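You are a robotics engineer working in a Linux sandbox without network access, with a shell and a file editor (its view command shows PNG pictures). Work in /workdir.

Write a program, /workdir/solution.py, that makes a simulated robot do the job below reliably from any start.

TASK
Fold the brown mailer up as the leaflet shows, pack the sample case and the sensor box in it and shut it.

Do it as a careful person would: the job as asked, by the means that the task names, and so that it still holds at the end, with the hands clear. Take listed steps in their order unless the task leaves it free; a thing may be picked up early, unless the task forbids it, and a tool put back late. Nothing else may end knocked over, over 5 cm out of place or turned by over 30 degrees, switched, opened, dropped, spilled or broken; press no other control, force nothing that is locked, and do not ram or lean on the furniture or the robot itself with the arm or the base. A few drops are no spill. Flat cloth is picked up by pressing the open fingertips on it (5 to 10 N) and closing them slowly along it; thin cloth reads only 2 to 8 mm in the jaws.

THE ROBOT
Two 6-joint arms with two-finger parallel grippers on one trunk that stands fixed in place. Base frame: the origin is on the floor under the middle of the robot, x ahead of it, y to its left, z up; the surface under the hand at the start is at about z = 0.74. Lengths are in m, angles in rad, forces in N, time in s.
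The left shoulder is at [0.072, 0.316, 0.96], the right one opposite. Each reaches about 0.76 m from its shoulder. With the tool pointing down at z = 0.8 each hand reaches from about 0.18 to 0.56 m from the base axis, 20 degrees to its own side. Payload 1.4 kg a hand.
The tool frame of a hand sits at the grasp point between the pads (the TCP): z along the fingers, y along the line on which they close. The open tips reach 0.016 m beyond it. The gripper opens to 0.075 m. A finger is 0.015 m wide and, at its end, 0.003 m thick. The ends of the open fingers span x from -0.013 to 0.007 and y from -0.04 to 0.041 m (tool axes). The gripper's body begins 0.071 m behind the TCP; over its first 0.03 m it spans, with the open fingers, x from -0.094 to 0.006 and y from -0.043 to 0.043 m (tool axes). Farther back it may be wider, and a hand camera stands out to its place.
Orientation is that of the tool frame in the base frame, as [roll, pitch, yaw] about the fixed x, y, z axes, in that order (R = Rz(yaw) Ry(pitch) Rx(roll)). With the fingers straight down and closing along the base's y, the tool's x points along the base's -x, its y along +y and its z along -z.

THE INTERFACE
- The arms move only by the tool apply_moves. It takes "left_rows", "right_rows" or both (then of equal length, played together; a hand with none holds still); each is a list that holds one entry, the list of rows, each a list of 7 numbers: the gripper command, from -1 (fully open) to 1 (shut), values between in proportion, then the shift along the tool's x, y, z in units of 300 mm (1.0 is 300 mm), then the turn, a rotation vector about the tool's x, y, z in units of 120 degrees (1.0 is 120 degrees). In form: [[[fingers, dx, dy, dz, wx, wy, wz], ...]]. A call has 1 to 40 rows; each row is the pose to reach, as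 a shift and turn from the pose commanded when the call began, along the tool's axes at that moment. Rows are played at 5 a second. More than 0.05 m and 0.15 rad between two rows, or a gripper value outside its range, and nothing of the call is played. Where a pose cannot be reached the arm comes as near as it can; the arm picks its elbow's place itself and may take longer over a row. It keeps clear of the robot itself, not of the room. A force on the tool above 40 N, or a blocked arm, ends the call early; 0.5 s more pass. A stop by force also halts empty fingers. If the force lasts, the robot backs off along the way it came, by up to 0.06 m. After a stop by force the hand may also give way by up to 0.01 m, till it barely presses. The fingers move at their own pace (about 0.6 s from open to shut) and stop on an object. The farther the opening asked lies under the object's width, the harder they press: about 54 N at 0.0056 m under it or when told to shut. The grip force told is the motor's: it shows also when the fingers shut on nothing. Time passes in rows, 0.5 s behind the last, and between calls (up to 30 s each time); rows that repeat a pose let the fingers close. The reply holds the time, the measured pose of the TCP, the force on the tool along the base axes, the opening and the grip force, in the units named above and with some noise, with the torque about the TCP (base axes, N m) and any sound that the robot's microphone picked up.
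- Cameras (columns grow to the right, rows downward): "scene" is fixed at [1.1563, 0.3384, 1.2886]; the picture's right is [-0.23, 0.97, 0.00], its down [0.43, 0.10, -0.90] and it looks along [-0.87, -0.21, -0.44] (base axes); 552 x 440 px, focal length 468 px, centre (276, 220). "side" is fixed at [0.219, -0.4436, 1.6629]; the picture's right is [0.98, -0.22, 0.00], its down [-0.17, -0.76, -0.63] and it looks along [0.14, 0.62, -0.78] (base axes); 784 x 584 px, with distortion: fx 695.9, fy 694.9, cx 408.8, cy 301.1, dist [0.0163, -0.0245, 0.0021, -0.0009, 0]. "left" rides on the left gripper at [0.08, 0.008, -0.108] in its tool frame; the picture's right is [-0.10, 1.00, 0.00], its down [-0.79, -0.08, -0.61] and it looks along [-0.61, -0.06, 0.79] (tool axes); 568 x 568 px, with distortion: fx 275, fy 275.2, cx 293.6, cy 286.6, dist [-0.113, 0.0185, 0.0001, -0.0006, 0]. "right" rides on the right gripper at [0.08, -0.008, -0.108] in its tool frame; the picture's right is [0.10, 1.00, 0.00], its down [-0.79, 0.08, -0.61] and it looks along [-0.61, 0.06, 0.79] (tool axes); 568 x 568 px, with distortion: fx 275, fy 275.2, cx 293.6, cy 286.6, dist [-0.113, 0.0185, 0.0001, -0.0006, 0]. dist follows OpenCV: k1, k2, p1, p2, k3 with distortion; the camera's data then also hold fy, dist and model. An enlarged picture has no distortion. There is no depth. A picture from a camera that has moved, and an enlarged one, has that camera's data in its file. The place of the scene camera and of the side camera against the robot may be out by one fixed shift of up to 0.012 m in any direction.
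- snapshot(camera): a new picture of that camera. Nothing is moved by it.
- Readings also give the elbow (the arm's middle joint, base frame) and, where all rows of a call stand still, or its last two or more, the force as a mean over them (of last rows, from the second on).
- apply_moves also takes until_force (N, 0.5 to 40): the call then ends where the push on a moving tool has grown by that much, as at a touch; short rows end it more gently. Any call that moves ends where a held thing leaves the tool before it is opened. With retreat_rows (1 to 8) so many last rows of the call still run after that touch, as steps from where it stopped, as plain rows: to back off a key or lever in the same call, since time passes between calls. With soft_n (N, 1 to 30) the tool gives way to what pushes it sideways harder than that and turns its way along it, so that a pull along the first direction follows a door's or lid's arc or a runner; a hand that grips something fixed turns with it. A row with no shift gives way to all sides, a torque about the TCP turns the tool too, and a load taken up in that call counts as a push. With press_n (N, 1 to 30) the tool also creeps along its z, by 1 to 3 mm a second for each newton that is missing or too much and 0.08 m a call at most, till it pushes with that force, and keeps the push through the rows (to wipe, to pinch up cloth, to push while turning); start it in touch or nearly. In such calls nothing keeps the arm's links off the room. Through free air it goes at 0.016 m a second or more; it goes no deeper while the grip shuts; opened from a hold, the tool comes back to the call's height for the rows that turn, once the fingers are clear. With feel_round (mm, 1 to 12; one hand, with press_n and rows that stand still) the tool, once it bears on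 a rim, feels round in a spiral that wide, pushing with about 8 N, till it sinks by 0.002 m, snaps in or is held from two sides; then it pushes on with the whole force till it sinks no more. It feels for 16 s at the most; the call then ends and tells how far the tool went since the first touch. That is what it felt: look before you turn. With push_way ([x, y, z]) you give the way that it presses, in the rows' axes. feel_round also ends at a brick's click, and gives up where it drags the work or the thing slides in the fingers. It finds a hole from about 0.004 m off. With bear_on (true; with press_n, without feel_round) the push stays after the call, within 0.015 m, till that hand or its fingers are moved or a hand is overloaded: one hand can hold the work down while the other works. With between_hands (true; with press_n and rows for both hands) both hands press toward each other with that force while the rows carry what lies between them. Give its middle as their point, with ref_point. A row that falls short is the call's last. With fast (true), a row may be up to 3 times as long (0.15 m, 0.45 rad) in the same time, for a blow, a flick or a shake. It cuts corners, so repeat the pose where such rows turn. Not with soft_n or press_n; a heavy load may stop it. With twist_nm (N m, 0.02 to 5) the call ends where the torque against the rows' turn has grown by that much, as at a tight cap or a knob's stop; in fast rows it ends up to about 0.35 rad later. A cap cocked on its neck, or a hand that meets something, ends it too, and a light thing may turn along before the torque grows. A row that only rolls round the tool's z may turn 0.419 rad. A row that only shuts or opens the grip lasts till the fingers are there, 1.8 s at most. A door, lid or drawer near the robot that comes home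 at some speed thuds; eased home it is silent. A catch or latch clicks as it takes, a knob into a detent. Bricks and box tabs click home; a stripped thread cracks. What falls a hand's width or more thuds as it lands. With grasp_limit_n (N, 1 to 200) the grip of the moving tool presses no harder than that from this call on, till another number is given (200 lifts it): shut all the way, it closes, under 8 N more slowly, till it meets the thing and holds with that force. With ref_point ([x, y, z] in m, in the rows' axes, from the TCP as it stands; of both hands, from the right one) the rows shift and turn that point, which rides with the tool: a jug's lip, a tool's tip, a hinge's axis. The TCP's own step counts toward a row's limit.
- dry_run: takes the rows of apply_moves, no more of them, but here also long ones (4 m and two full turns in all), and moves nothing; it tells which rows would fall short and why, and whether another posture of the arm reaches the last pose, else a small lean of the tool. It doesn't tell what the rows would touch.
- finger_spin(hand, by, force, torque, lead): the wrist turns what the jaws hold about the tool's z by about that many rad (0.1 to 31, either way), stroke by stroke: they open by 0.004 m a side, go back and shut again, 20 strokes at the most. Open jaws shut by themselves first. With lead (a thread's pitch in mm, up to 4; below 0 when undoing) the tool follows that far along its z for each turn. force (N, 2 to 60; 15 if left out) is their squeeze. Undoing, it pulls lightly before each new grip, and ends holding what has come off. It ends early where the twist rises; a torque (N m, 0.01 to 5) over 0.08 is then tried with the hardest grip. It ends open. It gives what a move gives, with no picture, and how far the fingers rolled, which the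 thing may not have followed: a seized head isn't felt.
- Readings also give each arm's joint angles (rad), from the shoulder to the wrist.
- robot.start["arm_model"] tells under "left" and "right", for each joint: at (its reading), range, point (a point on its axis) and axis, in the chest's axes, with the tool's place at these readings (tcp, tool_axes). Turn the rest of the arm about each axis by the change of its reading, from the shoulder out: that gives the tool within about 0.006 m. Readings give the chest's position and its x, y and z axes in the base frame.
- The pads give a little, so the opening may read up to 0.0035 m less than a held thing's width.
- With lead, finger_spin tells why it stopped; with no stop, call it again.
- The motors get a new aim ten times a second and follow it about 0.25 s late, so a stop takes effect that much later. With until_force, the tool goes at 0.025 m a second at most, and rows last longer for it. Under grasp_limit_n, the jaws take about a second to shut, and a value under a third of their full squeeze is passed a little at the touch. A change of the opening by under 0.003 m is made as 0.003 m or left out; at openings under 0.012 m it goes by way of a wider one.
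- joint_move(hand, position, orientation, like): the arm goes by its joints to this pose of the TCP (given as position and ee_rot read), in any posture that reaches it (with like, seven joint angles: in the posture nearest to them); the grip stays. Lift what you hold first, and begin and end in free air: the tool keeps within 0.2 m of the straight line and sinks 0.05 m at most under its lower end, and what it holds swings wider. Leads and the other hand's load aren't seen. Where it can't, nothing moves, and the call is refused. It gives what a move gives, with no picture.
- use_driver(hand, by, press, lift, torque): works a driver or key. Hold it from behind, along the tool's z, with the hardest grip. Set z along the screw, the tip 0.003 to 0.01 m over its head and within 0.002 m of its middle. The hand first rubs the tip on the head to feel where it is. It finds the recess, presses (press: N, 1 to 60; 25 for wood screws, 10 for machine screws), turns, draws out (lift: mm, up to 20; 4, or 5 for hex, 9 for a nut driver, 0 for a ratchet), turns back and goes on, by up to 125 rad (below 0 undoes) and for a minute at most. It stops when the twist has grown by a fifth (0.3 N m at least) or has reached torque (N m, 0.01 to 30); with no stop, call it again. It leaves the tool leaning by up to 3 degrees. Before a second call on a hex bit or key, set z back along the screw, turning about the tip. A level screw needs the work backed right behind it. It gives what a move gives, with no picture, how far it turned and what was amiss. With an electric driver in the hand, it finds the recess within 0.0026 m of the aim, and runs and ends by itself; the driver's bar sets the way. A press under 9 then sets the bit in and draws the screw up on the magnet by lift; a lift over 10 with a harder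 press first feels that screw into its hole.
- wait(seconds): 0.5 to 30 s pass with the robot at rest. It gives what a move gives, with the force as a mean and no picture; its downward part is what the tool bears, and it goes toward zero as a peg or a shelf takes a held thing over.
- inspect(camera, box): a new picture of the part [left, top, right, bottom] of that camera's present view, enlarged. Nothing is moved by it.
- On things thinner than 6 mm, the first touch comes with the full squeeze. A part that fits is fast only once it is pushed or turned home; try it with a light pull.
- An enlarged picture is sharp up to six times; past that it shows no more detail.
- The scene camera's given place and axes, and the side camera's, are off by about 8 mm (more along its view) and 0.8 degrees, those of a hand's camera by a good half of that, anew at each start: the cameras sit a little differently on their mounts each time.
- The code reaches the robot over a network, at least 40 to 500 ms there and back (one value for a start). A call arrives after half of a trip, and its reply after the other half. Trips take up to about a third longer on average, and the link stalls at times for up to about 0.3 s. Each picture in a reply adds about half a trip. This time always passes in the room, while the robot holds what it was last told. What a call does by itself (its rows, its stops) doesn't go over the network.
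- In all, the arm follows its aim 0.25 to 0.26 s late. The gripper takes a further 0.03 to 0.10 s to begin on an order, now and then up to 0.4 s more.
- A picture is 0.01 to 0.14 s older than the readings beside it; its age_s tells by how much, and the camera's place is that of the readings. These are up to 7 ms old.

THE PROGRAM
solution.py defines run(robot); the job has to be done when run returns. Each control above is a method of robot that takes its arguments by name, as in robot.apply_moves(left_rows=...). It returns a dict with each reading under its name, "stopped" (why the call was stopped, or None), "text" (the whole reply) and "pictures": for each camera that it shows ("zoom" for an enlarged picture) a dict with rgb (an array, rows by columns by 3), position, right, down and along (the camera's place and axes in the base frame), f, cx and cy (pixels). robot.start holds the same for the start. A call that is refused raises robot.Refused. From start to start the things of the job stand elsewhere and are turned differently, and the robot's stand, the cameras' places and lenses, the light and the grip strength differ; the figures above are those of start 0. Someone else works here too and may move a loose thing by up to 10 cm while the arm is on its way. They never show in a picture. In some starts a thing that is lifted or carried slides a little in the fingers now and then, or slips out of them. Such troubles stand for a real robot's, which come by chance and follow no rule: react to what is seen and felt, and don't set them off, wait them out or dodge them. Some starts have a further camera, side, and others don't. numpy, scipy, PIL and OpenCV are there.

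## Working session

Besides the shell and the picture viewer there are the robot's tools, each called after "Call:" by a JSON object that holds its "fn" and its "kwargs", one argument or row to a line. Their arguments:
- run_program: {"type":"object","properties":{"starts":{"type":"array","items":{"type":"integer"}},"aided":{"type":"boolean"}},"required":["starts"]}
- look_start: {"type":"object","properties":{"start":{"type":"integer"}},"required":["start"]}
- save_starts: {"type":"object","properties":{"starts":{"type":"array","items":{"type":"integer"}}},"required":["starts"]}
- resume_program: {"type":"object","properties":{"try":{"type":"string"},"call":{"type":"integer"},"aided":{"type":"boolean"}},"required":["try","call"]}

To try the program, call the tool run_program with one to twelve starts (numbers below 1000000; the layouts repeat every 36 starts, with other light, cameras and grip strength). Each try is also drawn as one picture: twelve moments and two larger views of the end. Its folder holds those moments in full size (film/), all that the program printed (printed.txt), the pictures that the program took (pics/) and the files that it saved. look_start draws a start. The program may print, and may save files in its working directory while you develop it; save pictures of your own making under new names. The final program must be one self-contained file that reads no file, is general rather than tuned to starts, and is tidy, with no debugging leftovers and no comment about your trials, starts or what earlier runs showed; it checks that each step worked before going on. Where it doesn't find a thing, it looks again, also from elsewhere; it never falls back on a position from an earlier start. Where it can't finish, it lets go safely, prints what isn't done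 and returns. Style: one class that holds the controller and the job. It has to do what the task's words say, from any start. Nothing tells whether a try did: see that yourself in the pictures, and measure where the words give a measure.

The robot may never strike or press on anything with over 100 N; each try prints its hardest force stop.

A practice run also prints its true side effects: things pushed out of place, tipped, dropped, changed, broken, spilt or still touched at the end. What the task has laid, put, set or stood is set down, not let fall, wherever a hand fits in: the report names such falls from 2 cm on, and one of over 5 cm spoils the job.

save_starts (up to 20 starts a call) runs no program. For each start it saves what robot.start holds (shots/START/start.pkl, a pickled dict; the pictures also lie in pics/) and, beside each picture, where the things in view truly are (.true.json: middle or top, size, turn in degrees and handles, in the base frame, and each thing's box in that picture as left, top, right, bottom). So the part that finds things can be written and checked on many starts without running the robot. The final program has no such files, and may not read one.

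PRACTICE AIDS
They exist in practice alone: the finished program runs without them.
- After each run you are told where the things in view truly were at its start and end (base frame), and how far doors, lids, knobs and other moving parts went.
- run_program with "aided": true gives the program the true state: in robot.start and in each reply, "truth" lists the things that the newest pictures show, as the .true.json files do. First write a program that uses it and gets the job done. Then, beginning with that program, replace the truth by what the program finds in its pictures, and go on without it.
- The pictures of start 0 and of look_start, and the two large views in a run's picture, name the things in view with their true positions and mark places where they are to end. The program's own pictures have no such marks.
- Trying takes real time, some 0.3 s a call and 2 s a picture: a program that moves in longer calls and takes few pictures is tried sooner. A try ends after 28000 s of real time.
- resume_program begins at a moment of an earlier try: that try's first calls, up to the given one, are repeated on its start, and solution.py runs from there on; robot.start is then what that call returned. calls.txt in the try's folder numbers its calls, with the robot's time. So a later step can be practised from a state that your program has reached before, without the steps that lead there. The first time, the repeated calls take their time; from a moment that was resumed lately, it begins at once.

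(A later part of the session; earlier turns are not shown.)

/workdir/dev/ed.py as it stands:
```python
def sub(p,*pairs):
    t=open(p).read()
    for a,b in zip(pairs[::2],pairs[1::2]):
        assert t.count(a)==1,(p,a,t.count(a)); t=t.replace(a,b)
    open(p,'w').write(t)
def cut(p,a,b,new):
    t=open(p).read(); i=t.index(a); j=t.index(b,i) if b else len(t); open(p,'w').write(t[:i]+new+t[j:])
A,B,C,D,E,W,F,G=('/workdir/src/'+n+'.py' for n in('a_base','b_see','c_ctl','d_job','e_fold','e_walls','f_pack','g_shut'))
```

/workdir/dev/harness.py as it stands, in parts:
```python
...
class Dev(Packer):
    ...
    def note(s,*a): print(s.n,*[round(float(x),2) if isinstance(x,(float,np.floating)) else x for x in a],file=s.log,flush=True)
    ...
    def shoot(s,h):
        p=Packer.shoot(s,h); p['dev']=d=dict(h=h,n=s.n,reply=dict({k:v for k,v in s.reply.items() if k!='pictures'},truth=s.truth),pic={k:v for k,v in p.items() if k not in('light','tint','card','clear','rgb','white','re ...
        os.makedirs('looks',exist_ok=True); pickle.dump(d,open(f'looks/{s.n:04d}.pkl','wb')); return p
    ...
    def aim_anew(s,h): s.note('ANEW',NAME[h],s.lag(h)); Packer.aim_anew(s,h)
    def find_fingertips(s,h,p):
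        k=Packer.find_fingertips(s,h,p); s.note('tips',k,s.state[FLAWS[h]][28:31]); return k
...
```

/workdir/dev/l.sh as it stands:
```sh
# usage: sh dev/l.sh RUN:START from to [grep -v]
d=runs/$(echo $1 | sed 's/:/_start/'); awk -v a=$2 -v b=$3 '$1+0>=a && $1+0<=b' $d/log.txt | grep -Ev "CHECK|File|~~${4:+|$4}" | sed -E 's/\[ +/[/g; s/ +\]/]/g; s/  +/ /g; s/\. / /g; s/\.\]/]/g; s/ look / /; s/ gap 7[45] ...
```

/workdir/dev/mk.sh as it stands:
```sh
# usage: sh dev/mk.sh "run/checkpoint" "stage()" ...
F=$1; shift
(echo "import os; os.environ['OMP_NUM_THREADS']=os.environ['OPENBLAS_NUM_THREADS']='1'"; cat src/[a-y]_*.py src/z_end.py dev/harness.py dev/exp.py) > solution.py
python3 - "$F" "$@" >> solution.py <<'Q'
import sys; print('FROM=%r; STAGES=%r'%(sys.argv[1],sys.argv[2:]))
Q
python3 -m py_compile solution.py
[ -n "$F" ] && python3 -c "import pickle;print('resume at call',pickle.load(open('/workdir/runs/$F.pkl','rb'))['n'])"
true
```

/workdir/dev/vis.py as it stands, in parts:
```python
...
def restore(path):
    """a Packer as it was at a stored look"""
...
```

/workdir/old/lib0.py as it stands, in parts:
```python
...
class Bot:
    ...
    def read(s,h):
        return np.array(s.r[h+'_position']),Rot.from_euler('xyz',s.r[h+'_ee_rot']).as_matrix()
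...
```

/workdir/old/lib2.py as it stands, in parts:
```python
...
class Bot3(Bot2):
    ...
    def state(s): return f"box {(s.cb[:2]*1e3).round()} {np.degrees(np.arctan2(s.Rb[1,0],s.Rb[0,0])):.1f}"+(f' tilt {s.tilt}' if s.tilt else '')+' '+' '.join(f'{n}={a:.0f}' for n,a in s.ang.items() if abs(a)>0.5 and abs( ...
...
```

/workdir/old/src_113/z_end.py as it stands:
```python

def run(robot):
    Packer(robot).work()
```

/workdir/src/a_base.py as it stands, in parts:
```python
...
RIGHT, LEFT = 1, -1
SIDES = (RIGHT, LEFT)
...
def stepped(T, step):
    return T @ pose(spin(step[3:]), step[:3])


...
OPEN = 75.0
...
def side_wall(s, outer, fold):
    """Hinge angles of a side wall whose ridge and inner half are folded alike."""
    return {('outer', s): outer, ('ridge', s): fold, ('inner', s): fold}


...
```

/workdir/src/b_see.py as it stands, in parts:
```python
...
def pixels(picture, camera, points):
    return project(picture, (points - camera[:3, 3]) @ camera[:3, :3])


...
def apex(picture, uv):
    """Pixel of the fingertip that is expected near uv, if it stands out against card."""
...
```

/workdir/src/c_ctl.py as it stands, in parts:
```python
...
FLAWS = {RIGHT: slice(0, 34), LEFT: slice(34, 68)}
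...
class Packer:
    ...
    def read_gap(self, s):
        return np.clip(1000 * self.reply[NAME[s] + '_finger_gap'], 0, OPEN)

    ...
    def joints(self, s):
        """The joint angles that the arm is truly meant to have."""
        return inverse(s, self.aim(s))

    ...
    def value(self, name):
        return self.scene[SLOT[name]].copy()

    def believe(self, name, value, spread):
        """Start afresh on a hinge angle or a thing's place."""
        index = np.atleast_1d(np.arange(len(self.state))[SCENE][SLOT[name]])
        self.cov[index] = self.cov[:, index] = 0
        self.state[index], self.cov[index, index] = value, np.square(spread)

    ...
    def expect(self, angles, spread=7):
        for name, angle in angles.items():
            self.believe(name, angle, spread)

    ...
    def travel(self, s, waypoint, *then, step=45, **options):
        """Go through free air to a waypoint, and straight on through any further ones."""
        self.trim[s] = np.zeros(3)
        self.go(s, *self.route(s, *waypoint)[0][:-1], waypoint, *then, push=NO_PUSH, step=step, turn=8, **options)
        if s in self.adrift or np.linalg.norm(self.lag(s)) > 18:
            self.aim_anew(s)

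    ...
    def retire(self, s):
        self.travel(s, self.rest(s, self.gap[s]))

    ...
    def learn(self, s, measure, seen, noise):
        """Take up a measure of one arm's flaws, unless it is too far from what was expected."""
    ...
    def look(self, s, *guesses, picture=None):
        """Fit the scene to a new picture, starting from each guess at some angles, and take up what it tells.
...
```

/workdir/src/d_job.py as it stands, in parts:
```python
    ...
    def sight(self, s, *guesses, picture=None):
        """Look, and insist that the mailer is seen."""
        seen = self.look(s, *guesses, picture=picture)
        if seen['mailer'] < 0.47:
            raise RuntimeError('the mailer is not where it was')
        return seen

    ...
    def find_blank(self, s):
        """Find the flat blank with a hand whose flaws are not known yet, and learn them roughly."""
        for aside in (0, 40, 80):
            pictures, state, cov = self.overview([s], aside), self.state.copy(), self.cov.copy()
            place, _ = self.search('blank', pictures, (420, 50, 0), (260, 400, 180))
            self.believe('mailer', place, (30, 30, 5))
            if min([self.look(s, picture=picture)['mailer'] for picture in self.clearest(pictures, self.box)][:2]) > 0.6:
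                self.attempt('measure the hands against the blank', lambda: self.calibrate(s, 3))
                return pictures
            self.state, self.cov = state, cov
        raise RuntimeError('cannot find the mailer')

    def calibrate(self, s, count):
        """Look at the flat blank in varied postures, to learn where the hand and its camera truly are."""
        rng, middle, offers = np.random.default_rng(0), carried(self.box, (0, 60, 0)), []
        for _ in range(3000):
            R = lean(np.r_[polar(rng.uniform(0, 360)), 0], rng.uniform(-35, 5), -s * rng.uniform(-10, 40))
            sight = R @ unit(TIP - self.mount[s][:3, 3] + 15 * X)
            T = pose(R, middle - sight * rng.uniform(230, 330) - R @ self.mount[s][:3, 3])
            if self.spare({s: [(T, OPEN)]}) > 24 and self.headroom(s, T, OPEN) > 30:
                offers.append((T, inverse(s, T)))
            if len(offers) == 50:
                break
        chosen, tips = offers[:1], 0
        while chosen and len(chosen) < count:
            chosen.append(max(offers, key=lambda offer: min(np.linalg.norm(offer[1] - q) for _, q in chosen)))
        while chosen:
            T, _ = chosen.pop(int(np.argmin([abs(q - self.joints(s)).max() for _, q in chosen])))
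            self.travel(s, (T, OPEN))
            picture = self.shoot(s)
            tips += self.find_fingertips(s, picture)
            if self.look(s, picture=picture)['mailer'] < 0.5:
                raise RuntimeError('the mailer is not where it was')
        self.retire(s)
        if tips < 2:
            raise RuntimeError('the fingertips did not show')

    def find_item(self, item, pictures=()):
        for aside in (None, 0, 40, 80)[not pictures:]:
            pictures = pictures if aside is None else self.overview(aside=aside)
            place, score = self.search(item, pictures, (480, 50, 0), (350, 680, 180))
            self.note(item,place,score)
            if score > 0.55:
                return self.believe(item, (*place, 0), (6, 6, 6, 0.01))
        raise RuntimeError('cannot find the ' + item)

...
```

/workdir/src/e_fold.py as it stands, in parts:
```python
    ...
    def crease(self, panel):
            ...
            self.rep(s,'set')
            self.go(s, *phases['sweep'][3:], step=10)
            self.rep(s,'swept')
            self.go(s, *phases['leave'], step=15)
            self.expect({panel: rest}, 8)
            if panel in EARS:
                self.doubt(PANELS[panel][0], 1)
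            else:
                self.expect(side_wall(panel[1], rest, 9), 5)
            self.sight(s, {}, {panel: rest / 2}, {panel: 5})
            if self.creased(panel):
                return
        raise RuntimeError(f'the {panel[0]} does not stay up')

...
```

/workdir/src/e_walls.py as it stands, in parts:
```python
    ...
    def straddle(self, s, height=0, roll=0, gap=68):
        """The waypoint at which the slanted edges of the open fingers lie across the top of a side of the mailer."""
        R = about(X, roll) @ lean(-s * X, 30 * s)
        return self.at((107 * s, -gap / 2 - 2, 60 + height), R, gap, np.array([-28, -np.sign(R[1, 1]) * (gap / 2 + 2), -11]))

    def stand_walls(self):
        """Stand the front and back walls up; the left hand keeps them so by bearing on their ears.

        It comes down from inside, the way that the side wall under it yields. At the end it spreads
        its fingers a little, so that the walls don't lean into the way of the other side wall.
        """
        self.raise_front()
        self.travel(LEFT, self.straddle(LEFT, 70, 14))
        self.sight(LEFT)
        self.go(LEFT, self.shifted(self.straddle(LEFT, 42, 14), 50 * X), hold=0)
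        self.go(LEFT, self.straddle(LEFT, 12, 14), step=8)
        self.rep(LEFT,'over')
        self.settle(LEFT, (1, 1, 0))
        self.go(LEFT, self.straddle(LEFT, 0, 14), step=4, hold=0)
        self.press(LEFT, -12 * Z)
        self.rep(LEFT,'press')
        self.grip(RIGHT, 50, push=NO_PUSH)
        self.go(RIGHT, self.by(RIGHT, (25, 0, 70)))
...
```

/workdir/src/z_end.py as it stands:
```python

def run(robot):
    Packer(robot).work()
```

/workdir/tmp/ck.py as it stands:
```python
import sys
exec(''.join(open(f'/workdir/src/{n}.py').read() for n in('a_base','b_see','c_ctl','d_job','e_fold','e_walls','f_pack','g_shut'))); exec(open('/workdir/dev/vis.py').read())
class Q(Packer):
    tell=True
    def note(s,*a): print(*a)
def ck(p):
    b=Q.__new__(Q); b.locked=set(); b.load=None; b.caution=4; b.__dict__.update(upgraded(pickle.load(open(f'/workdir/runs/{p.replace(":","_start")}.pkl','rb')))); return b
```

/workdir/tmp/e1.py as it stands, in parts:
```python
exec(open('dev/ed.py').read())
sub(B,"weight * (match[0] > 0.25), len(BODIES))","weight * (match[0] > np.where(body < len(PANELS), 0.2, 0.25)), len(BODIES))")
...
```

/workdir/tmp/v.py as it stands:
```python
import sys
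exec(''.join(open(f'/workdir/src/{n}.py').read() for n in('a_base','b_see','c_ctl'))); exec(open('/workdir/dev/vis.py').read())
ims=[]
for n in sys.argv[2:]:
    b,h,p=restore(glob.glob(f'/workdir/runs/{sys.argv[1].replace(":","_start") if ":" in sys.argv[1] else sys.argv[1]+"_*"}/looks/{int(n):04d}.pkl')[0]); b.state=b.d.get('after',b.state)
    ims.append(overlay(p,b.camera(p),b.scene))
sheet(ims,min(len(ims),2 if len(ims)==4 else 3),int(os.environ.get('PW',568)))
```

View /workdir/tmp/a.png

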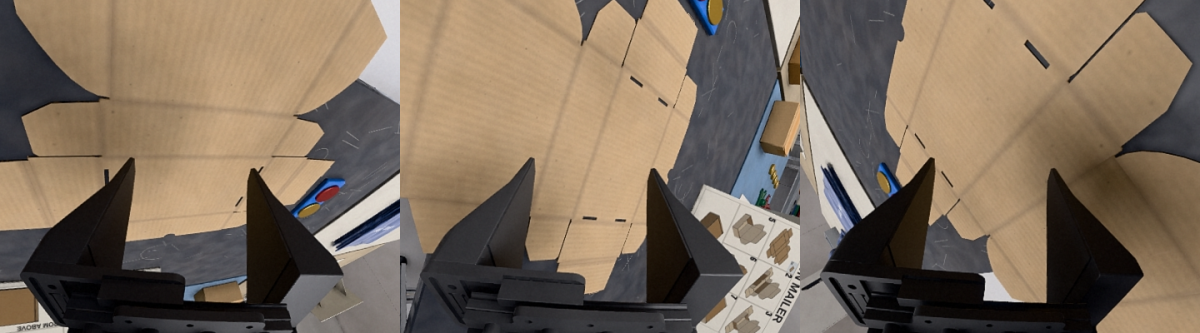

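```bash
cd /workdir && python3 - <<'E'
exec(open('dev/ed.py').read())
s=open(C).read(); i=s.index("    def find_fingertips")
s=s[:i]+'''    def find_fingertips(self, s, pictures):
        """Learn how the camera sits on the hand, if each open fingertip shows at the same spot in two pictures."""
        def expected(flaws):
            return pixels(pictures[0], stepped(self.mount[s], flaws[28:]), tips).ravel()

        tips, found = np.array([[6, finger * (self.read_gap(s) / 2 + 1.2), 15.7] for finger in SIDES]), []
        for uv in expected(self.state[FLAWS[s]]).reshape(2, 2):
            sights = [seen for picture in pictures if (seen := apex(picture, uv)) is not None]
            found += [(a + b) / 2 for a, b in itertools.combinations(sights, 2) if np.linalg.norm(a - b) < 1.2][:1]
        return len(found) == 2 and self.learn(s, expected, np.ravel(found), [0.5] * 4)
'''
open(C,'w').write(s)
s=open(D).read(); i=s.index("        chosen, tips = offers[:1], 0"); j=s.index("    def find_item")
s=s[:i]+'''        visited, pictures = [self.joints(s)], []
        while len(pictures) < min(8, len(offers)):
            T, q = max(offers, key=lambda offer: np.linalg.norm(offer[1] - visited, axis=1).min())
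            self.travel(s, (T, OPEN))
            visited.append(q)
            pictures.append(self.shoot(s))
            self.sight(s, picture=pictures[-1])
            if len(pictures) >= 3 and self.find_fingertips(s, pictures):
                self.note('calibrated',len(pictures))
                return self.retire(s)
        raise RuntimeError('the fingertips did not show')

'''+s[j:]
s=s.replace("def calibrate(self, s, count):","def calibrate(self, s):").replace("self.calibrate(s, 3)","self.calibrate(s)")
s=s.replace("rng, middle, offers = np.random.default_rng(0), carried","rng, middle, offers = np.random.default_rng(), carried")
open(D,'w').write(s)
E
grep -n "find_fingertips" -A4 dev/harness.py | cut -c1-200; cat runs/12[012]_*/log.txt | grep -E "^[0-9]+ tips" | awk '{print $3}' | sort | uniq -c
cat > tmp/t2.py <<'E'
exec(open('tmp/ck.py').read())
b,h,p=restore('runs/127_start113/looks/0281.pkl'); print(b.d.keys())
for t in b.d['reply'].get('truth',[]):
    if 'left' in t['name'] and ('wall' in t['name'] or 'ear' in t['name']): print({k:v for k,v in t.items() if k!='box' and 'size' not in k and 'middle' not in k})
E
python3 tmp/t2.py | cut -c1-200; W=220 sh dev/l.sh 127:113 300 306 | cut -c1-200 | head -4; PW=450 python3 tmp/v.py 127:113 281
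```

```text
74:    def find_fingertips(s,h,p):
75:        k=Packer.find_fingertips(s,h,p); s.note('tips',k,s.state[FLAWS[h]][28:31]); return k
76-    def peek(s,h,tag=''):
77-        s.robot.snapshot(camera=NAME[h]); s.rep(h,tag)
78-    def rep(s,h,tag=''):
79-        e=s.box[:3,:3].T@(carried(s.tool(h),TIP)-carried(s.aim(h),TIP)); tr=truth_scene(s.truth)
      2 0
     49 1
    141 2
dict_keys(['h', 'n', 'reply', 'pic', 'jpg', 'state', 'cov', 'sent', 'push', 'grey', 'motors', 'gap', 'heading', 'mount', 'guesses', 'kw', 'after'])
{'name': 'brown mailer left inner wall', 'centre': [0.37, 0.172, 0.81], 'handles': [[0.371, 0.187, 0.828]], 'moves': 'turns', 'axis': [1.0, -0.05, 0.0], 'pivot': [0.369, 0.151, 0.785], 'now': 10.0, 's
{'name': 'brown mailer left wall top', 'centre': [0.369, 0.148, 0.783], 'moves': 'turns', 'axis': [1.0, -0.05, 0.0], 'pivot': [0.369, 0.145, 0.781], 'now': 2.1, 'shut_open': [90.0, 0.0]}
303 r 0.86 d[0.5 -0.1 -0] box[361.9 -11.6 -92.2] e[-3.1 2.4 -0.2] lfe=81(-) lbe=88(0.9) lo=40(0.9) lr=10!2(-) li=11(0.8)
303 l 0.84 d[-0.9 -1.7 0.1] box[362.9 -12 -92.4] e[-2.1 2 -0.4] lfe=84(0.9) lo=37(0.9) lr=8!2(-) li=3!10(0.9)
303 l 0.84 d[0.2 0.4 -0] box[362.8 -11.9 -92.4] e[-2.2 2.1 -0.4] lo=40(0.9) lr=8!2(-) li=3!10(-)
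303 == fold_tray
```

View /workdir/tmp/a.png

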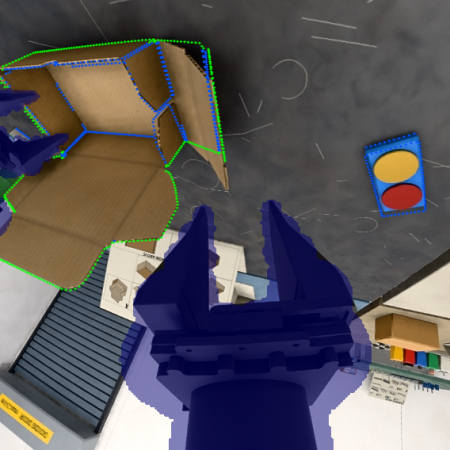

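```bash
cd /workdir && python3 - <<'E'
exec(open('dev/ed.py').read())
sub(E,"                self.expect(side_wall(panel[1], rest, 9), 5)\n","                self.expect({panel: rest, ('inner', panel[1]): 11}, 4)\n                self.believe(('ridge', panel[1]), 4, 1)\n")
sub(W,"self.straddle(LEFT, 42, 14), 50 * X)","self.straddle(LEFT, 42, 14), 40 * X)")
E
cat > tmp/t3.py <<'E'
exec(open('tmp/ck.py').read())
for lo,lr,li in ((None,)*3,(42,4,11),(46,4,11),(50,4,11),(36,4,11)):
    b,h,p=restore('runs/127_start113/looks/0281.pkl')
    if lo: b.believe(('outer',-1),lo,3); b.believe(('ridge',-1),lr,1); b.believe(('inner',-1),li,3)
    before=[round(b.value((n,-1))) for n in('outer','ridge','inner')]
    r=b.look(h,picture=p); print(before,[round(b.value((n,-1))) for n in('outer','ridge','inner')],round(r['mailer'],2),r['outer',-1],r['inner',-1])
E
python3 tmp/t3.py; grep -E "^225 " runs/127_start113/log.txt | cut -c1-200; grep -E "^22[56] TIGHT|^23[0-9] TIGHT" runs/127_start113/log.txt runs/127_start121/log.txt runs/125_start65/log.txt | head -5
```

```text
[42, 16, 15] [17, 19, 31] 0.69 0.36582260585237814 0.5215489683980673
[42, 4, 11] [36, 4, 9] 0.83 0.9211536793608794 0.879165347846195
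[46, 4, 11] [36, 4, 9] 0.85 0.9280972683752804 0.91225756864941
[50, 4, 11] [36, 4, 10] 0.83 0.921133420916014 0.8672668230362042
[36, 4, 11] [36, 4, 10] 0.83 0.921133420916014 0.8672668230362042
225    > left hand out of reach, approached as far as the arm can: row 4 (row 4: the arm would meet the other arm; short by 0.006 m and 0.017 rad)
225 TIGHT ['left'] {'arms': 9}
runs/127_start113/log.txt:225 TIGHT ['left'] {'arms': 9}
runs/127_start121/log.txt:237 TIGHT ['left'] {'arms': 10, 'limit': 9}
```

```bash
cd /workdir && sh dev/mk.sh "" "work()"; cp tmp/final_126.py dev/final_126_9of10.py
```

```text
(no output)
```

Call:
{"fn": "run_program", "kwargs": {
  "starts": [116,122,123,124,125,126,127,128,129,130,131,132],
  "aided": true
}}

```text
start 116: the program ran to its end; ended at 1665 s after 666 calls; force stops 1, the hardest at 40 N; side effects: none; picture: runs/128_start116/film.png
truly, at the start (base frame, m): brown mailer middle [0.535, 0.203, 0.741], turned 97.0 degrees; sample case middle [0.545, 0.495, 0.749], turned -177.0 degrees; brown mailer inside top [0.531, 0.202, 0.743], turned 97.0 degrees; sensor box middle [0.704, -0.14, 0.75], turned 39.0 degrees; brown mailer right lid wing middle [0.324, 0.299, 0.741], turned to 0.0 degrees (shut 90.0, open 0.0); brown mailer right back ear middle [0.421, 0.325, 0.741], turned to 0.0 degrees (shut 90.0, open 0.0); brown mailer right inner wall middle [0.509, 0.413, 0.741], turned to 0.0 degrees (shut 90.0, open 0.0); brown mailer right wall top middle [0.513, 0.378, 0.741], turned to 0.0 degrees (shut 90.0, open 0.0); brown mailer tuck flap middle [0.247, 0.168, 0.741], turned to -0.0 degrees (shut 90.0, open 0.0)
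truly, at the end (base frame, m): brown mailer middle [0.395, -0.011, 0.741], turned -87.0 degrees; sample case middle [0.363, -0.016, 0.752], turned 92.0 degrees; brown mailer inside top [0.399, -0.011, 0.743], turned -87.0 degrees; sensor box middle [0.434, -0.015, 0.753], turned 93.0 degrees; brown mailer right wall top middle [0.401, -0.116, 0.806], turned to 93.4 degrees (shut 90.0, open 0.0); brown mailer left wall top middle [0.389, 0.094, 0.806], turned to 93.0 degrees (shut 90.0, open 0.0); brown mailer right outer wall middle [0.401, -0.12, 0.774], turned to 89.6 degrees (shut 90.0, open 0.0); brown mailer right front ear middle [0.364, -0.118, 0.773], turned to 89.6 degrees (shut 90.0, open 0.0); brown mailer right lid wing middle [0.4, -0.109, 0.78], turned to 89.1 degrees (shut 90.0, open 0.0); brown mailer right inner wall middle [0.4, -0.113, 0.774], turned to 86.0 degrees (shut 90.0, open 0.0); brown mailer right back ear middle [0.437, -0.114, 0.772], turned to 89.6 degrees (shut 90.0, open 0.0); brown mailer left outer wall middle [0.389, 0.097, 0.774], turned to 89.6 degrees (shut 90.0, open 0.0); brown mailer left lid wing middle [0.39, 0.086, 0.78], turned to 89.1 degrees (shut 90.0, open 0.0); brown mailer left front ear middle [0.353, 0.092, 0.773], turned to 89.6 degrees (shut 90.0, open 0.0); brown mailer left inner wall middle [0.39, 0.09, 0.774], turned to 86.3 degrees (shut 90.0, open 0.0); brown mailer left back ear middle [0.425, 0.096, 0.772], turned to 89.6 degrees (shut 90.0, open 0.0)
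truly, parts that move: brown mailer right lid wing turns from 90 (shut) to 0 (open) degrees: 0 at the start, 0 to 98.8 on the way, 89.1 at the end; brown mailer right back ear turns from 90 (shut) to 0 (open) degrees: 0 at the start, 0 to 129.2 on the way, 89.6 at the end; brown mailer right inner wall turns from 90 (shut) to 0 (open) degrees: 0 at the start, 0 to 108.4 on the way, 86 at the end; brown mailer right wall top turns from 90 (shut) to 0 (open) degrees: 0 at the start, 0 to 99.4 on the way, 93.4 at the end; brown mailer tuck flap turns from 90 (shut) to 0 (open) degrees: -0 at the start, -0.8 to 119 on the way, 88.7 at the end; brown mailer left inner wall turns from 90 (shut) to 0 (open) degrees: 0 at the start, 0 to 109.9 on the way, 86.3 at the end; brown mailer left lid wing turns from 90 (shut) to 0 (open) degrees: 0 at the start, -0.8 to 91.5 on the way, 89.1 at the end; brown mailer left back ear turns from 90 (shut) to 0 (open) degrees: 0 at the start, 0 to 129.6 on the way, 89.6 at the end
Trying again to crease the blank: the front ear does not stay up.
Trying again to crease the blank: the front ear does not stay up.
Trying again to fold the mailer up: a hand met something: stopped in row 5 (left hand): the force on the tool passed its limit at 40 N (the readings are from after the stop); the commanded pose is now the measured one.
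The mailer is folded, packed and shut.

start 122: the program ran to its end; ended at 965 s after 416 calls; force stops 0; side effects: none; picture: runs/128_start122/film.png
truly, at the start (base frame, m): brown mailer middle [0.366, 0.078, 0.741], turned -94.0 degrees; sample case middle [0.484, 0.337, 0.749], turned -36.0 degrees; brown mailer inside top [0.37, 0.078, 0.743], turned -94.0 degrees; sensor box middle [0.458, -0.275, 0.75], turned -55.0 degrees; brown mailer right wall top middle [0.352, -0.098, 0.741], turned to 0.0 degrees (shut 90.0, open 0.0); brown mailer right outer wall middle [0.355, -0.062, 0.741], turned to 0.0 degrees (shut 90.0, open 0.0); brown mailer right inner wall middle [0.349, -0.133, 0.741], turned to 0.0 degrees (shut 90.0, open 0.0); brown mailer right front ear middle [0.258, -0.049, 0.741], turned to -0.0 degrees (shut 90.0, open 0.0); brown mailer right back ear middle [0.453, -0.063, 0.741], turned to 0.0 degrees (shut 90.0, open 0.0); brown mailer front wall middle [0.267, 0.086, 0.741], turned to 0.0 degrees (shut 90.0, open 0.0); brown mailer back wall middle [0.465, 0.071, 0.741], turned to -0.0 degrees (shut 90.0, open 0.0); brown mailer right lid wing middle [0.554, -0.058, 0.741], turned to 0.0 degrees (shut 90.0, open 0.0); brown mailer left inner wall middle [0.382, 0.29, 0.741], turned to 0.0 degrees (shut 90.0, open 0.0); brown mailer lid middle [0.562, 0.063, 0.741], turned to -0.0 degrees (shut 90.0, open 0.0); brown mailer left wall top middle [0.379, 0.255, 0.741], turned to 0.0 degrees (shut 90.0, open 0.0); brown mailer left front ear middle [0.278, 0.22, 0.741], turned to -0.0 degrees (shut 90.0, open 0.0)
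truly, at the end (base frame, m): brown mailer middle [0.399, -0.004, 0.741], turned -87.0 degrees; sample case middle [0.369, -0.011, 0.752], turned -85.0 degrees; brown mailer inside top [0.403, -0.004, 0.743], turned -87.0 degrees; sensor box middle [0.437, -0.012, 0.753], turned 93.0 degrees; brown mailer right wall top middle [0.404, -0.11, 0.806], turned to 93.5 degrees (shut 90.0, open 0.0); brown mailer left wall top middle [0.395, 0.101, 0.806], turned to 93.7 degrees (shut 90.0, open 0.0); brown mailer right outer wall middle [0.404, -0.113, 0.774], turned to 89.6 degrees (shut 90.0, open 0.0); brown mailer right front ear middle [0.367, -0.111, 0.773], turned to 89.6 degrees (shut 90.0, open 0.0); brown mailer right lid wing middle [0.403, -0.102, 0.78], turned to 89.1 degrees (shut 90.0, open 0.0); brown mailer right inner wall middle [0.404, -0.106, 0.774], turned to 85.9 degrees (shut 90.0, open 0.0); brown mailer left outer wall middle [0.394, 0.104, 0.774], turned to 89.6 degrees (shut 90.0, open 0.0); brown mailer left lid wing middle [0.395, 0.093, 0.78], turned to 89.1 degrees (shut 90.0, open 0.0); brown mailer left front ear middle [0.358, 0.099, 0.773], turned to 89.6 degrees (shut 90.0, open 0.0); brown mailer right back ear middle [0.44, -0.108, 0.772], turned to 89.6 degrees (shut 90.0, open 0.0); brown mailer left inner wall middle [0.395, 0.097, 0.774], turned to 85.7 degrees (shut 90.0, open 0.0); brown mailer left back ear middle [0.43, 0.102, 0.772], turned to 89.6 degrees (shut 90.0, open 0.0)
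truly, parts that move: brown mailer right wall top turns from 90 (shut) to 0 (open) degrees: 0 at the start, 0 to 98.7 on the way, 93.5 at the end; brown mailer right outer wall turns from 90 (shut) to 0 (open) degrees: 0 at the start, 0 to 109.2 on the way, 89.6 at the end; brown mailer right inner wall turns from 90 (shut) to 0 (open) degrees: 0 at the start, 0 to 110.3 on the way, 85.9 at the end; brown mailer right front ear turns from 90 (shut) to 0 (open) degrees: -0 at the start, -0 to 130.9 on the way, 89.6 at the end; brown mailer right back ear turns from 90 (shut) to 0 (open) degrees: 0 at the start, 0 to 129.2 on the way, 89.6 at the end; brown mailer front wall turns from 90 (shut) to 0 (open) degrees: 0 at the start, 0 to 92 on the way, 89.2 at the end; brown mailer back wall turns from 90 (shut) to 0 (open) degrees: -0 at the start, -0 to 92 on the way, 91.2 at the end; brown mailer right lid wing turns from 90 (shut) to 0 (open) degrees: 0 at the start, 0 to 93.3 on the way, 89.1 at the end
The mailer is folded, packed and shut.

start 123: the program ran to its end; ended at 822 s after 398 calls; force stops 0; side effects: none; picture: runs/128_start123/film.png
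truly, at the start (base frame, m): brown mailer middle [0.351, -0.065, 0.741], turned -79.0 degrees; sample case middle [0.529, 0.374, 0.749], turned -117.0 degrees; brown mailer inside top [0.355, -0.065, 0.743], turned -79.0 degrees; sensor box middle [0.582, -0.263, 0.75], turned 125.0 degrees; brown mailer right inner wall middle [0.392, -0.273, 0.741], turned to 0.0 degrees (shut 90.0, open 0.0); brown mailer right front ear middle [0.281, -0.217, 0.741], turned to -0.0 degrees (shut 90.0, open 0.0); brown mailer right wall top middle [0.385, -0.239, 0.741], turned to 0.0 degrees (shut 90.0, open 0.0); brown mailer right outer wall middle [0.378, -0.204, 0.741], turned to 0.0 degrees (shut 90.0, open 0.0); brown mailer left inner wall middle [0.309, 0.143, 0.741], turned to 0.0 degrees (shut 90.0, open 0.0); brown mailer right back ear middle [0.473, -0.179, 0.741], turned to 0.0 degrees (shut 90.0, open 0.0)
truly, at the end (base frame, m): brown mailer middle [0.401, -0.003, 0.741], turned -88.0 degrees; sample case middle [0.372, -0.005, 0.752], turned 94.0 degrees; brown mailer inside top [0.405, -0.003, 0.743], turned -88.0 degrees; sensor box middle [0.44, -0.009, 0.753], turned -87.0 degrees; brown mailer right wall top middle [0.405, -0.108, 0.806], turned to 93.0 degrees (shut 90.0, open 0.0); brown mailer left wall top middle [0.397, 0.102, 0.806], turned to 93.0 degrees (shut 90.0, open 0.0); brown mailer right outer wall middle [0.406, -0.111, 0.774], turned to 89.6 degrees (shut 90.0, open 0.0); brown mailer right front ear middle [0.369, -0.109, 0.773], turned to 89.6 degrees (shut 90.0, open 0.0); brown mailer left outer wall middle [0.397, 0.105, 0.774], turned to 89.6 degrees (shut 90.0, open 0.0); brown mailer right lid wing middle [0.405, -0.1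, 0.78], turned to 89.1 degrees (shut 90.0, open 0.0); brown mailer right inner wall middle [0.405, -0.104, 0.774], turned to 86.3 degrees (shut 90.0, open 0.0); brown mailer left lid wing middle [0.397, 0.094, 0.78], turned to 89.1 degrees (shut 90.0, open 0.0); brown mailer left front ear middle [0.36, 0.101, 0.773], turned to 89.6 degrees (shut 90.0, open 0.0); brown mailer left inner wall middle [0.397, 0.098, 0.774], turned to 86.3 degrees (shut 90.0, open 0.0); brown mailer left back ear middle [0.433, 0.104, 0.772], turned to 89.6 degrees (shut 90.0, open 0.0); brown mailer right back ear middle [0.441, -0.106, 0.772], turned to 89.6 degrees (shut 90.0, open 0.0)
truly, parts that move: brown mailer right inner wall turns from 90 (shut) to 0 (open) degrees: 0 at the start, 0 to 110.9 on the way, 86.3 at the end; brown mailer right front ear turns from 90 (shut) to 0 (open) degrees: -0 at the start, -0 to 131.5 on the way, 89.6 at the end; brown mailer right wall top turns from 90 (shut) to 0 (open) degrees: 0 at the start, 0 to 98.8 on the way, 93 at the end; brown mailer right outer wall turns from 90 (shut) to 0 (open) degrees: 0 at the start, 0 to 109.7 on the way, 89.6 at the end; brown mailer left inner wall turns from 90 (shut) to 0 (open) degrees: 0 at the start, 0 to 107.5 on the way, 86.3 at the end; brown mailer right back ear turns from 90 (shut) to 0 (open) degrees: 0 at the start, 0 to 129.4 on the way, 89.6 at the end; brown mailer front wall turns from 90 (shut) to 0 (open) degrees: 0 at the start, 0 to 92 on the way, 89.4 at the end; brown mailer right lid wing turns from 90 (shut) to 0 (open) degrees: 0 at the start, 0 to 94.4 on the way, 89.1 at the end
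The mailer is folded, packed and shut.

start 124: the program ran to its end; ended at 942 s after 415 calls; force stops 0; side effects: none; picture: runs/128_start124/film.png
truly, at the start (base frame, m): brown mailer middle [0.299, 0.048, 0.741], turned -110.0 degrees; sample case middle [0.491, 0.4, 0.749], turned -96.0 degrees; brown mailer inside top [0.302, 0.046, 0.743], turned -110.0 degrees; sensor box middle [0.321, -0.29, 0.75], turned 92.0 degrees; brown mailer right outer wall middle [0.25, -0.084, 0.741], turned to 0.0 degrees (shut 90.0, open 0.0); brown mailer right wall top middle [0.237, -0.118, 0.741], turned to 0.0 degrees (shut 90.0, open 0.0); brown mailer right inner wall middle [0.225, -0.151, 0.741], turned to 0.0 degrees (shut 90.0, open 0.0); brown mailer right back ear middle [0.343, -0.113, 0.741], turned to 0.0 degrees (shut 90.0, open 0.0); brown mailer right front ear middle [0.16, -0.044, 0.741], turned to -0.0 degrees (shut 90.0, open 0.0); brown mailer back wall middle [0.392, 0.013, 0.741], turned to -0.0 degrees (shut 90.0, open 0.0); brown mailer front wall middle [0.206, 0.082, 0.741], turned to 0.0 degrees (shut 90.0, open 0.0); brown mailer right lid wing middle [0.442, -0.135, 0.741], turned to 0.0 degrees (shut 90.0, open 0.0); brown mailer lid middle [0.483, -0.021, 0.741], turned to -0.0 degrees (shut 90.0, open 0.0); brown mailer left outer wall middle [0.348, 0.18, 0.741], turned to 0.0 degrees (shut 90.0, open 0.0); brown mailer left back ear middle [0.437, 0.14, 0.741], turned to 0.0 degrees (shut 90.0, open 0.0); brown mailer left inner wall middle [0.373, 0.247, 0.741], turned to 0.0 degrees (shut 90.0, open 0.0)
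truly, at the end (base frame, m): brown mailer middle [0.397, -0.009, 0.741], turned -88.0 degrees; sample case middle [0.379, -0.011, 0.752], turned 92.0 degrees; brown mailer inside top [0.401, -0.009, 0.743], turned -88.0 degrees; sensor box middle [0.432, -0.016, 0.753], turned -88.0 degrees; brown mailer right wall top middle [0.401, -0.114, 0.806], turned to 93.0 degrees (shut 90.0, open 0.0); brown mailer left wall top middle [0.392, 0.096, 0.806], turned to 93.1 degrees (shut 90.0, open 0.0); brown mailer right outer wall middle [0.401, -0.118, 0.774], turned to 89.6 degrees (shut 90.0, open 0.0); brown mailer right front ear middle [0.364, -0.116, 0.773], turned to 89.6 degrees (shut 90.0, open 0.0); brown mailer right lid wing middle [0.4, -0.107, 0.78], turned to 89.1 degrees (shut 90.0, open 0.0); brown mailer right inner wall middle [0.401, -0.111, 0.774], turned to 86.4 degrees (shut 90.0, open 0.0); brown mailer right back ear middle [0.437, -0.113, 0.772], turned to 89.6 degrees (shut 90.0, open 0.0); brown mailer left outer wall middle [0.392, 0.099, 0.774], turned to 89.6 degrees (shut 90.0, open 0.0); brown mailer left lid wing middle [0.392, 0.088, 0.78], turned to 89.1 degrees (shut 90.0, open 0.0); brown mailer left front ear middle [0.355, 0.094, 0.773], turned to 89.6 degrees (shut 90.0, open 0.0); brown mailer left inner wall middle [0.393, 0.092, 0.774], turned to 86.3 degrees (shut 90.0, open 0.0); brown mailer left back ear middle [0.428, 0.097, 0.772], turned to 89.6 degrees (shut 90.0, open 0.0)
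truly, parts that move: brown mailer right outer wall turns from 90 (shut) to 0 (open) degrees: 0 at the start, 0 to 109 on the way, 89.6 at the end; brown mailer right wall top turns from 90 (shut) to 0 (open) degrees: 0 at the start, 0 to 99.4 on the way, 93 at the end; brown mailer right inner wall turns from 90 (shut) to 0 (open) degrees: 0 at the start, 0 to 110.3 on the way, 86.4 at the end; brown mailer right back ear turns from 90 (shut) to 0 (open) degrees: 0 at the start, 0 to 130.6 on the way, 89.6 at the end; brown mailer right front ear turns from 90 (shut) to 0 (open) degrees: -0 at the start, -0 to 133.7 on the way, 89.6 at the end; brown mailer back wall turns from 90 (shut) to 0 (open) degrees: -0 at the start, -0 to 91.3 on the way, 91.2 at the end; brown mailer front wall turns from 90 (shut) to 0 (open) degrees: 0 at the start, -0.1 to 92 on the way, 89.2 at the end; brown mailer right lid wing turns from 90 (shut) to 0 (open) degrees: 0 at the start, 0 to 93.7 on the way, 89.1 at the end
The mailer is folded, packed and shut.

start 125: the program ran to its end; ended at 819 s after 317 calls; force stops 0; side effects: none; picture: runs/128_start125/film.png
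truly, at the start (base frame, m): brown mailer middle [0.388, 0.045, 0.741], turned -79.0 degrees; sample case middle [0.531, 0.441, 0.749], turned 135.0 degrees; brown mailer inside top [0.392, 0.046, 0.743], turned -79.0 degrees; sensor box middle [0.612, -0.17, 0.75], turned -129.0 degrees; brown mailer left wall top middle [0.355, 0.219, 0.741], turned to 0.0 degrees (shut 90.0, open 0.0); brown mailer left inner wall middle [0.348, 0.253, 0.741], turned to 0.0 degrees (shut 90.0, open 0.0); brown mailer left outer wall middle [0.362, 0.183, 0.741], turned to 0.0 degrees (shut 90.0, open 0.0); brown mailer left front ear middle [0.267, 0.159, 0.741], turned to -0.0 degrees (shut 90.0, open 0.0); brown mailer left back ear middle [0.459, 0.196, 0.741], turned to 0.0 degrees (shut 90.0, open 0.0); brown mailer front wall middle [0.292, 0.026, 0.741], turned to 0.0 degrees (shut 90.0, open 0.0); brown mailer back wall middle [0.486, 0.064, 0.741], turned to -0.0 degrees (shut 90.0, open 0.0); brown mailer left lid wing middle [0.559, 0.202, 0.741], turned to 0.0 degrees (shut 90.0, open 0.0); brown mailer lid middle [0.581, 0.082, 0.741], turned to -0.0 degrees (shut 90.0, open 0.0); brown mailer right inner wall middle [0.429, -0.163, 0.741], turned to 0.0 degrees (shut 90.0, open 0.0); brown mailer right outer wall middle [0.415, -0.093, 0.741], turned to 0.0 degrees (shut 90.0, open 0.0); brown mailer right front ear middle [0.318, -0.106, 0.741], turned to -0.0 degrees (shut 90.0, open 0.0)
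truly, at the end (base frame, m): brown mailer middle [0.427, -0.342, 0.745], turned -178.0 degrees; sample case middle [0.531, 0.441, 0.749], turned 135.0 degrees; brown mailer inside top [0.427, -0.346, 0.746], turned -178.0 degrees; sensor box middle [0.322, -0.499, 0.75], turned -163.0 degrees; brown mailer right inner wall middle [0.25, -0.348, 0.818], turned to 9.8 degrees (shut 90.0, open 0.0); brown mailer right front ear middle [0.306, -0.267, 0.781], turned to 66.0 degrees (shut 90.0, open 0.0); brown mailer right wall top middle [0.269, -0.347, 0.789], turned to 5.2 degrees (shut 90.0, open 0.0); brown mailer front wall middle [0.423, -0.248, 0.762], turned to 31.5 degrees (shut 90.0, open 0.0); brown mailer right outer wall middle [0.295, -0.347, 0.764], turned to 45.0 degrees (shut 90.0, open 0.0); brown mailer right back ear middle [0.31, -0.432, 0.777], turned to 61.9 degrees (shut 90.0, open 0.0); brown mailer back wall middle [0.43, -0.439, 0.757], turned to 21.5 degrees (shut 90.0, open 0.0); brown mailer left front ear middle [0.558, -0.242, 0.763], turned to -7.1 degrees (shut 90.0, open 0.0); brown mailer left back ear middle [0.549, -0.424, 0.785], turned to 60.4 degrees (shut 90.0, open 0.0); brown mailer lid middle [0.432, -0.53, 0.792], turned to -0.9 degrees (shut 90.0, open 0.0); brown mailer left outer wall middle [0.568, -0.337, 0.745], turned to -7.8 degrees (shut 90.0, open 0.0); brown mailer right lid wing middle [0.311, -0.535, 0.789], turned to 1.2 degrees (shut 90.0, open 0.0)
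truly, parts that move: brown mailer left wall top turns from 90 (shut) to 0 (open) degrees: 0 at the start, 0 to 17.3 on the way, 3.6 at the end; brown mailer left inner wall turns from 90 (shut) to 0 (open) degrees: 0 at the start, 0 to 28.1 on the way, 9.1 at the end; brown mailer left outer wall turns from 90 (shut) to 0 (open) degrees: 0 at the start, -16.3 to 110.7 on the way, -7.8 at the end; brown mailer left front ear turns from 90 (shut) to 0 (open) degrees: -0 at the start, -7.1 to 130.9 on the way, -7.1 at the end; brown mailer left back ear turns from 90 (shut) to 0 (open) degrees: 0 at the start, 0 to 122.3 on the way, 60.4 at the end; brown mailer front wall turns from 90 (shut) to 0 (open) degrees: 0 at the start, 0 to 62 on the way, 31.5 at the end; brown mailer back wall turns from 90 (shut) to 0 (open) degrees: -0 at the start, -0.2 to 60.1 on the way, 21.5 at the end; brown mailer left lid wing turns from 90 (shut) to 0 (open) degrees: 0 at the start, 0 to 1 on the way, 1 at the end
Trying again to fold the mailer up: a hand met something: stopped in row 15 (right hand): the arm was blocked; the commanded pose is now the measured one.
Trying again to fold the mailer up: cannot find the mailer.
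Trying again to fold the mailer up: cannot find the mailer.
Stopped: cannot find the mailer. Still to do: fold the mailer up, pack the things, shut the lid.

start 126: the program ran to its end; ended at 715 s after 255 calls; force stops 1, the hardest at 40 N; side effects: none; picture: runs/128_start126/film.png
truly, at the start (base frame, m): brown mailer middle [0.331, 0.129, 0.741], turned -68.0 degrees; sample case middle [0.454, 0.472, 0.749], turned -155.0 degrees; brown mailer inside top [0.335, 0.13, 0.743], turned -68.0 degrees; sensor box middle [0.295, -0.271, 0.75], turned -157.0 degrees; brown mailer right front ear middle [0.292, -0.033, 0.741], turned to -0.0 degrees (shut 90.0, open 0.0); brown mailer right outer wall middle [0.385, -0.002, 0.741], turned to 0.0 degrees (shut 90.0, open 0.0); brown mailer front wall middle [0.24, 0.091, 0.741], turned to 0.0 degrees (shut 90.0, open 0.0); brown mailer right wall top middle [0.398, -0.035, 0.741], turned to 0.0 degrees (shut 90.0, open 0.0); brown mailer right inner wall middle [0.412, -0.067, 0.741], turned to 0.0 degrees (shut 90.0, open 0.0); brown mailer right back ear middle [0.473, 0.041, 0.741], turned to 0.0 degrees (shut 90.0, open 0.0); brown mailer left inner wall middle [0.251, 0.325, 0.741], turned to 0.0 degrees (shut 90.0, open 0.0); brown mailer back wall middle [0.423, 0.166, 0.741], turned to -0.0 degrees (shut 90.0, open 0.0); brown mailer left front ear middle [0.19, 0.216, 0.741], turned to -0.0 degrees (shut 90.0, open 0.0); brown mailer left wall top middle [0.264, 0.292, 0.741], turned to 0.0 degrees (shut 90.0, open 0.0); brown mailer left outer wall middle [0.278, 0.259, 0.741], turned to 0.0 degrees (shut 90.0, open 0.0); brown mailer right lid wing middle [0.56, 0.092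, 0.741], turned to 0.0 degrees (shut 90.0, open 0.0)
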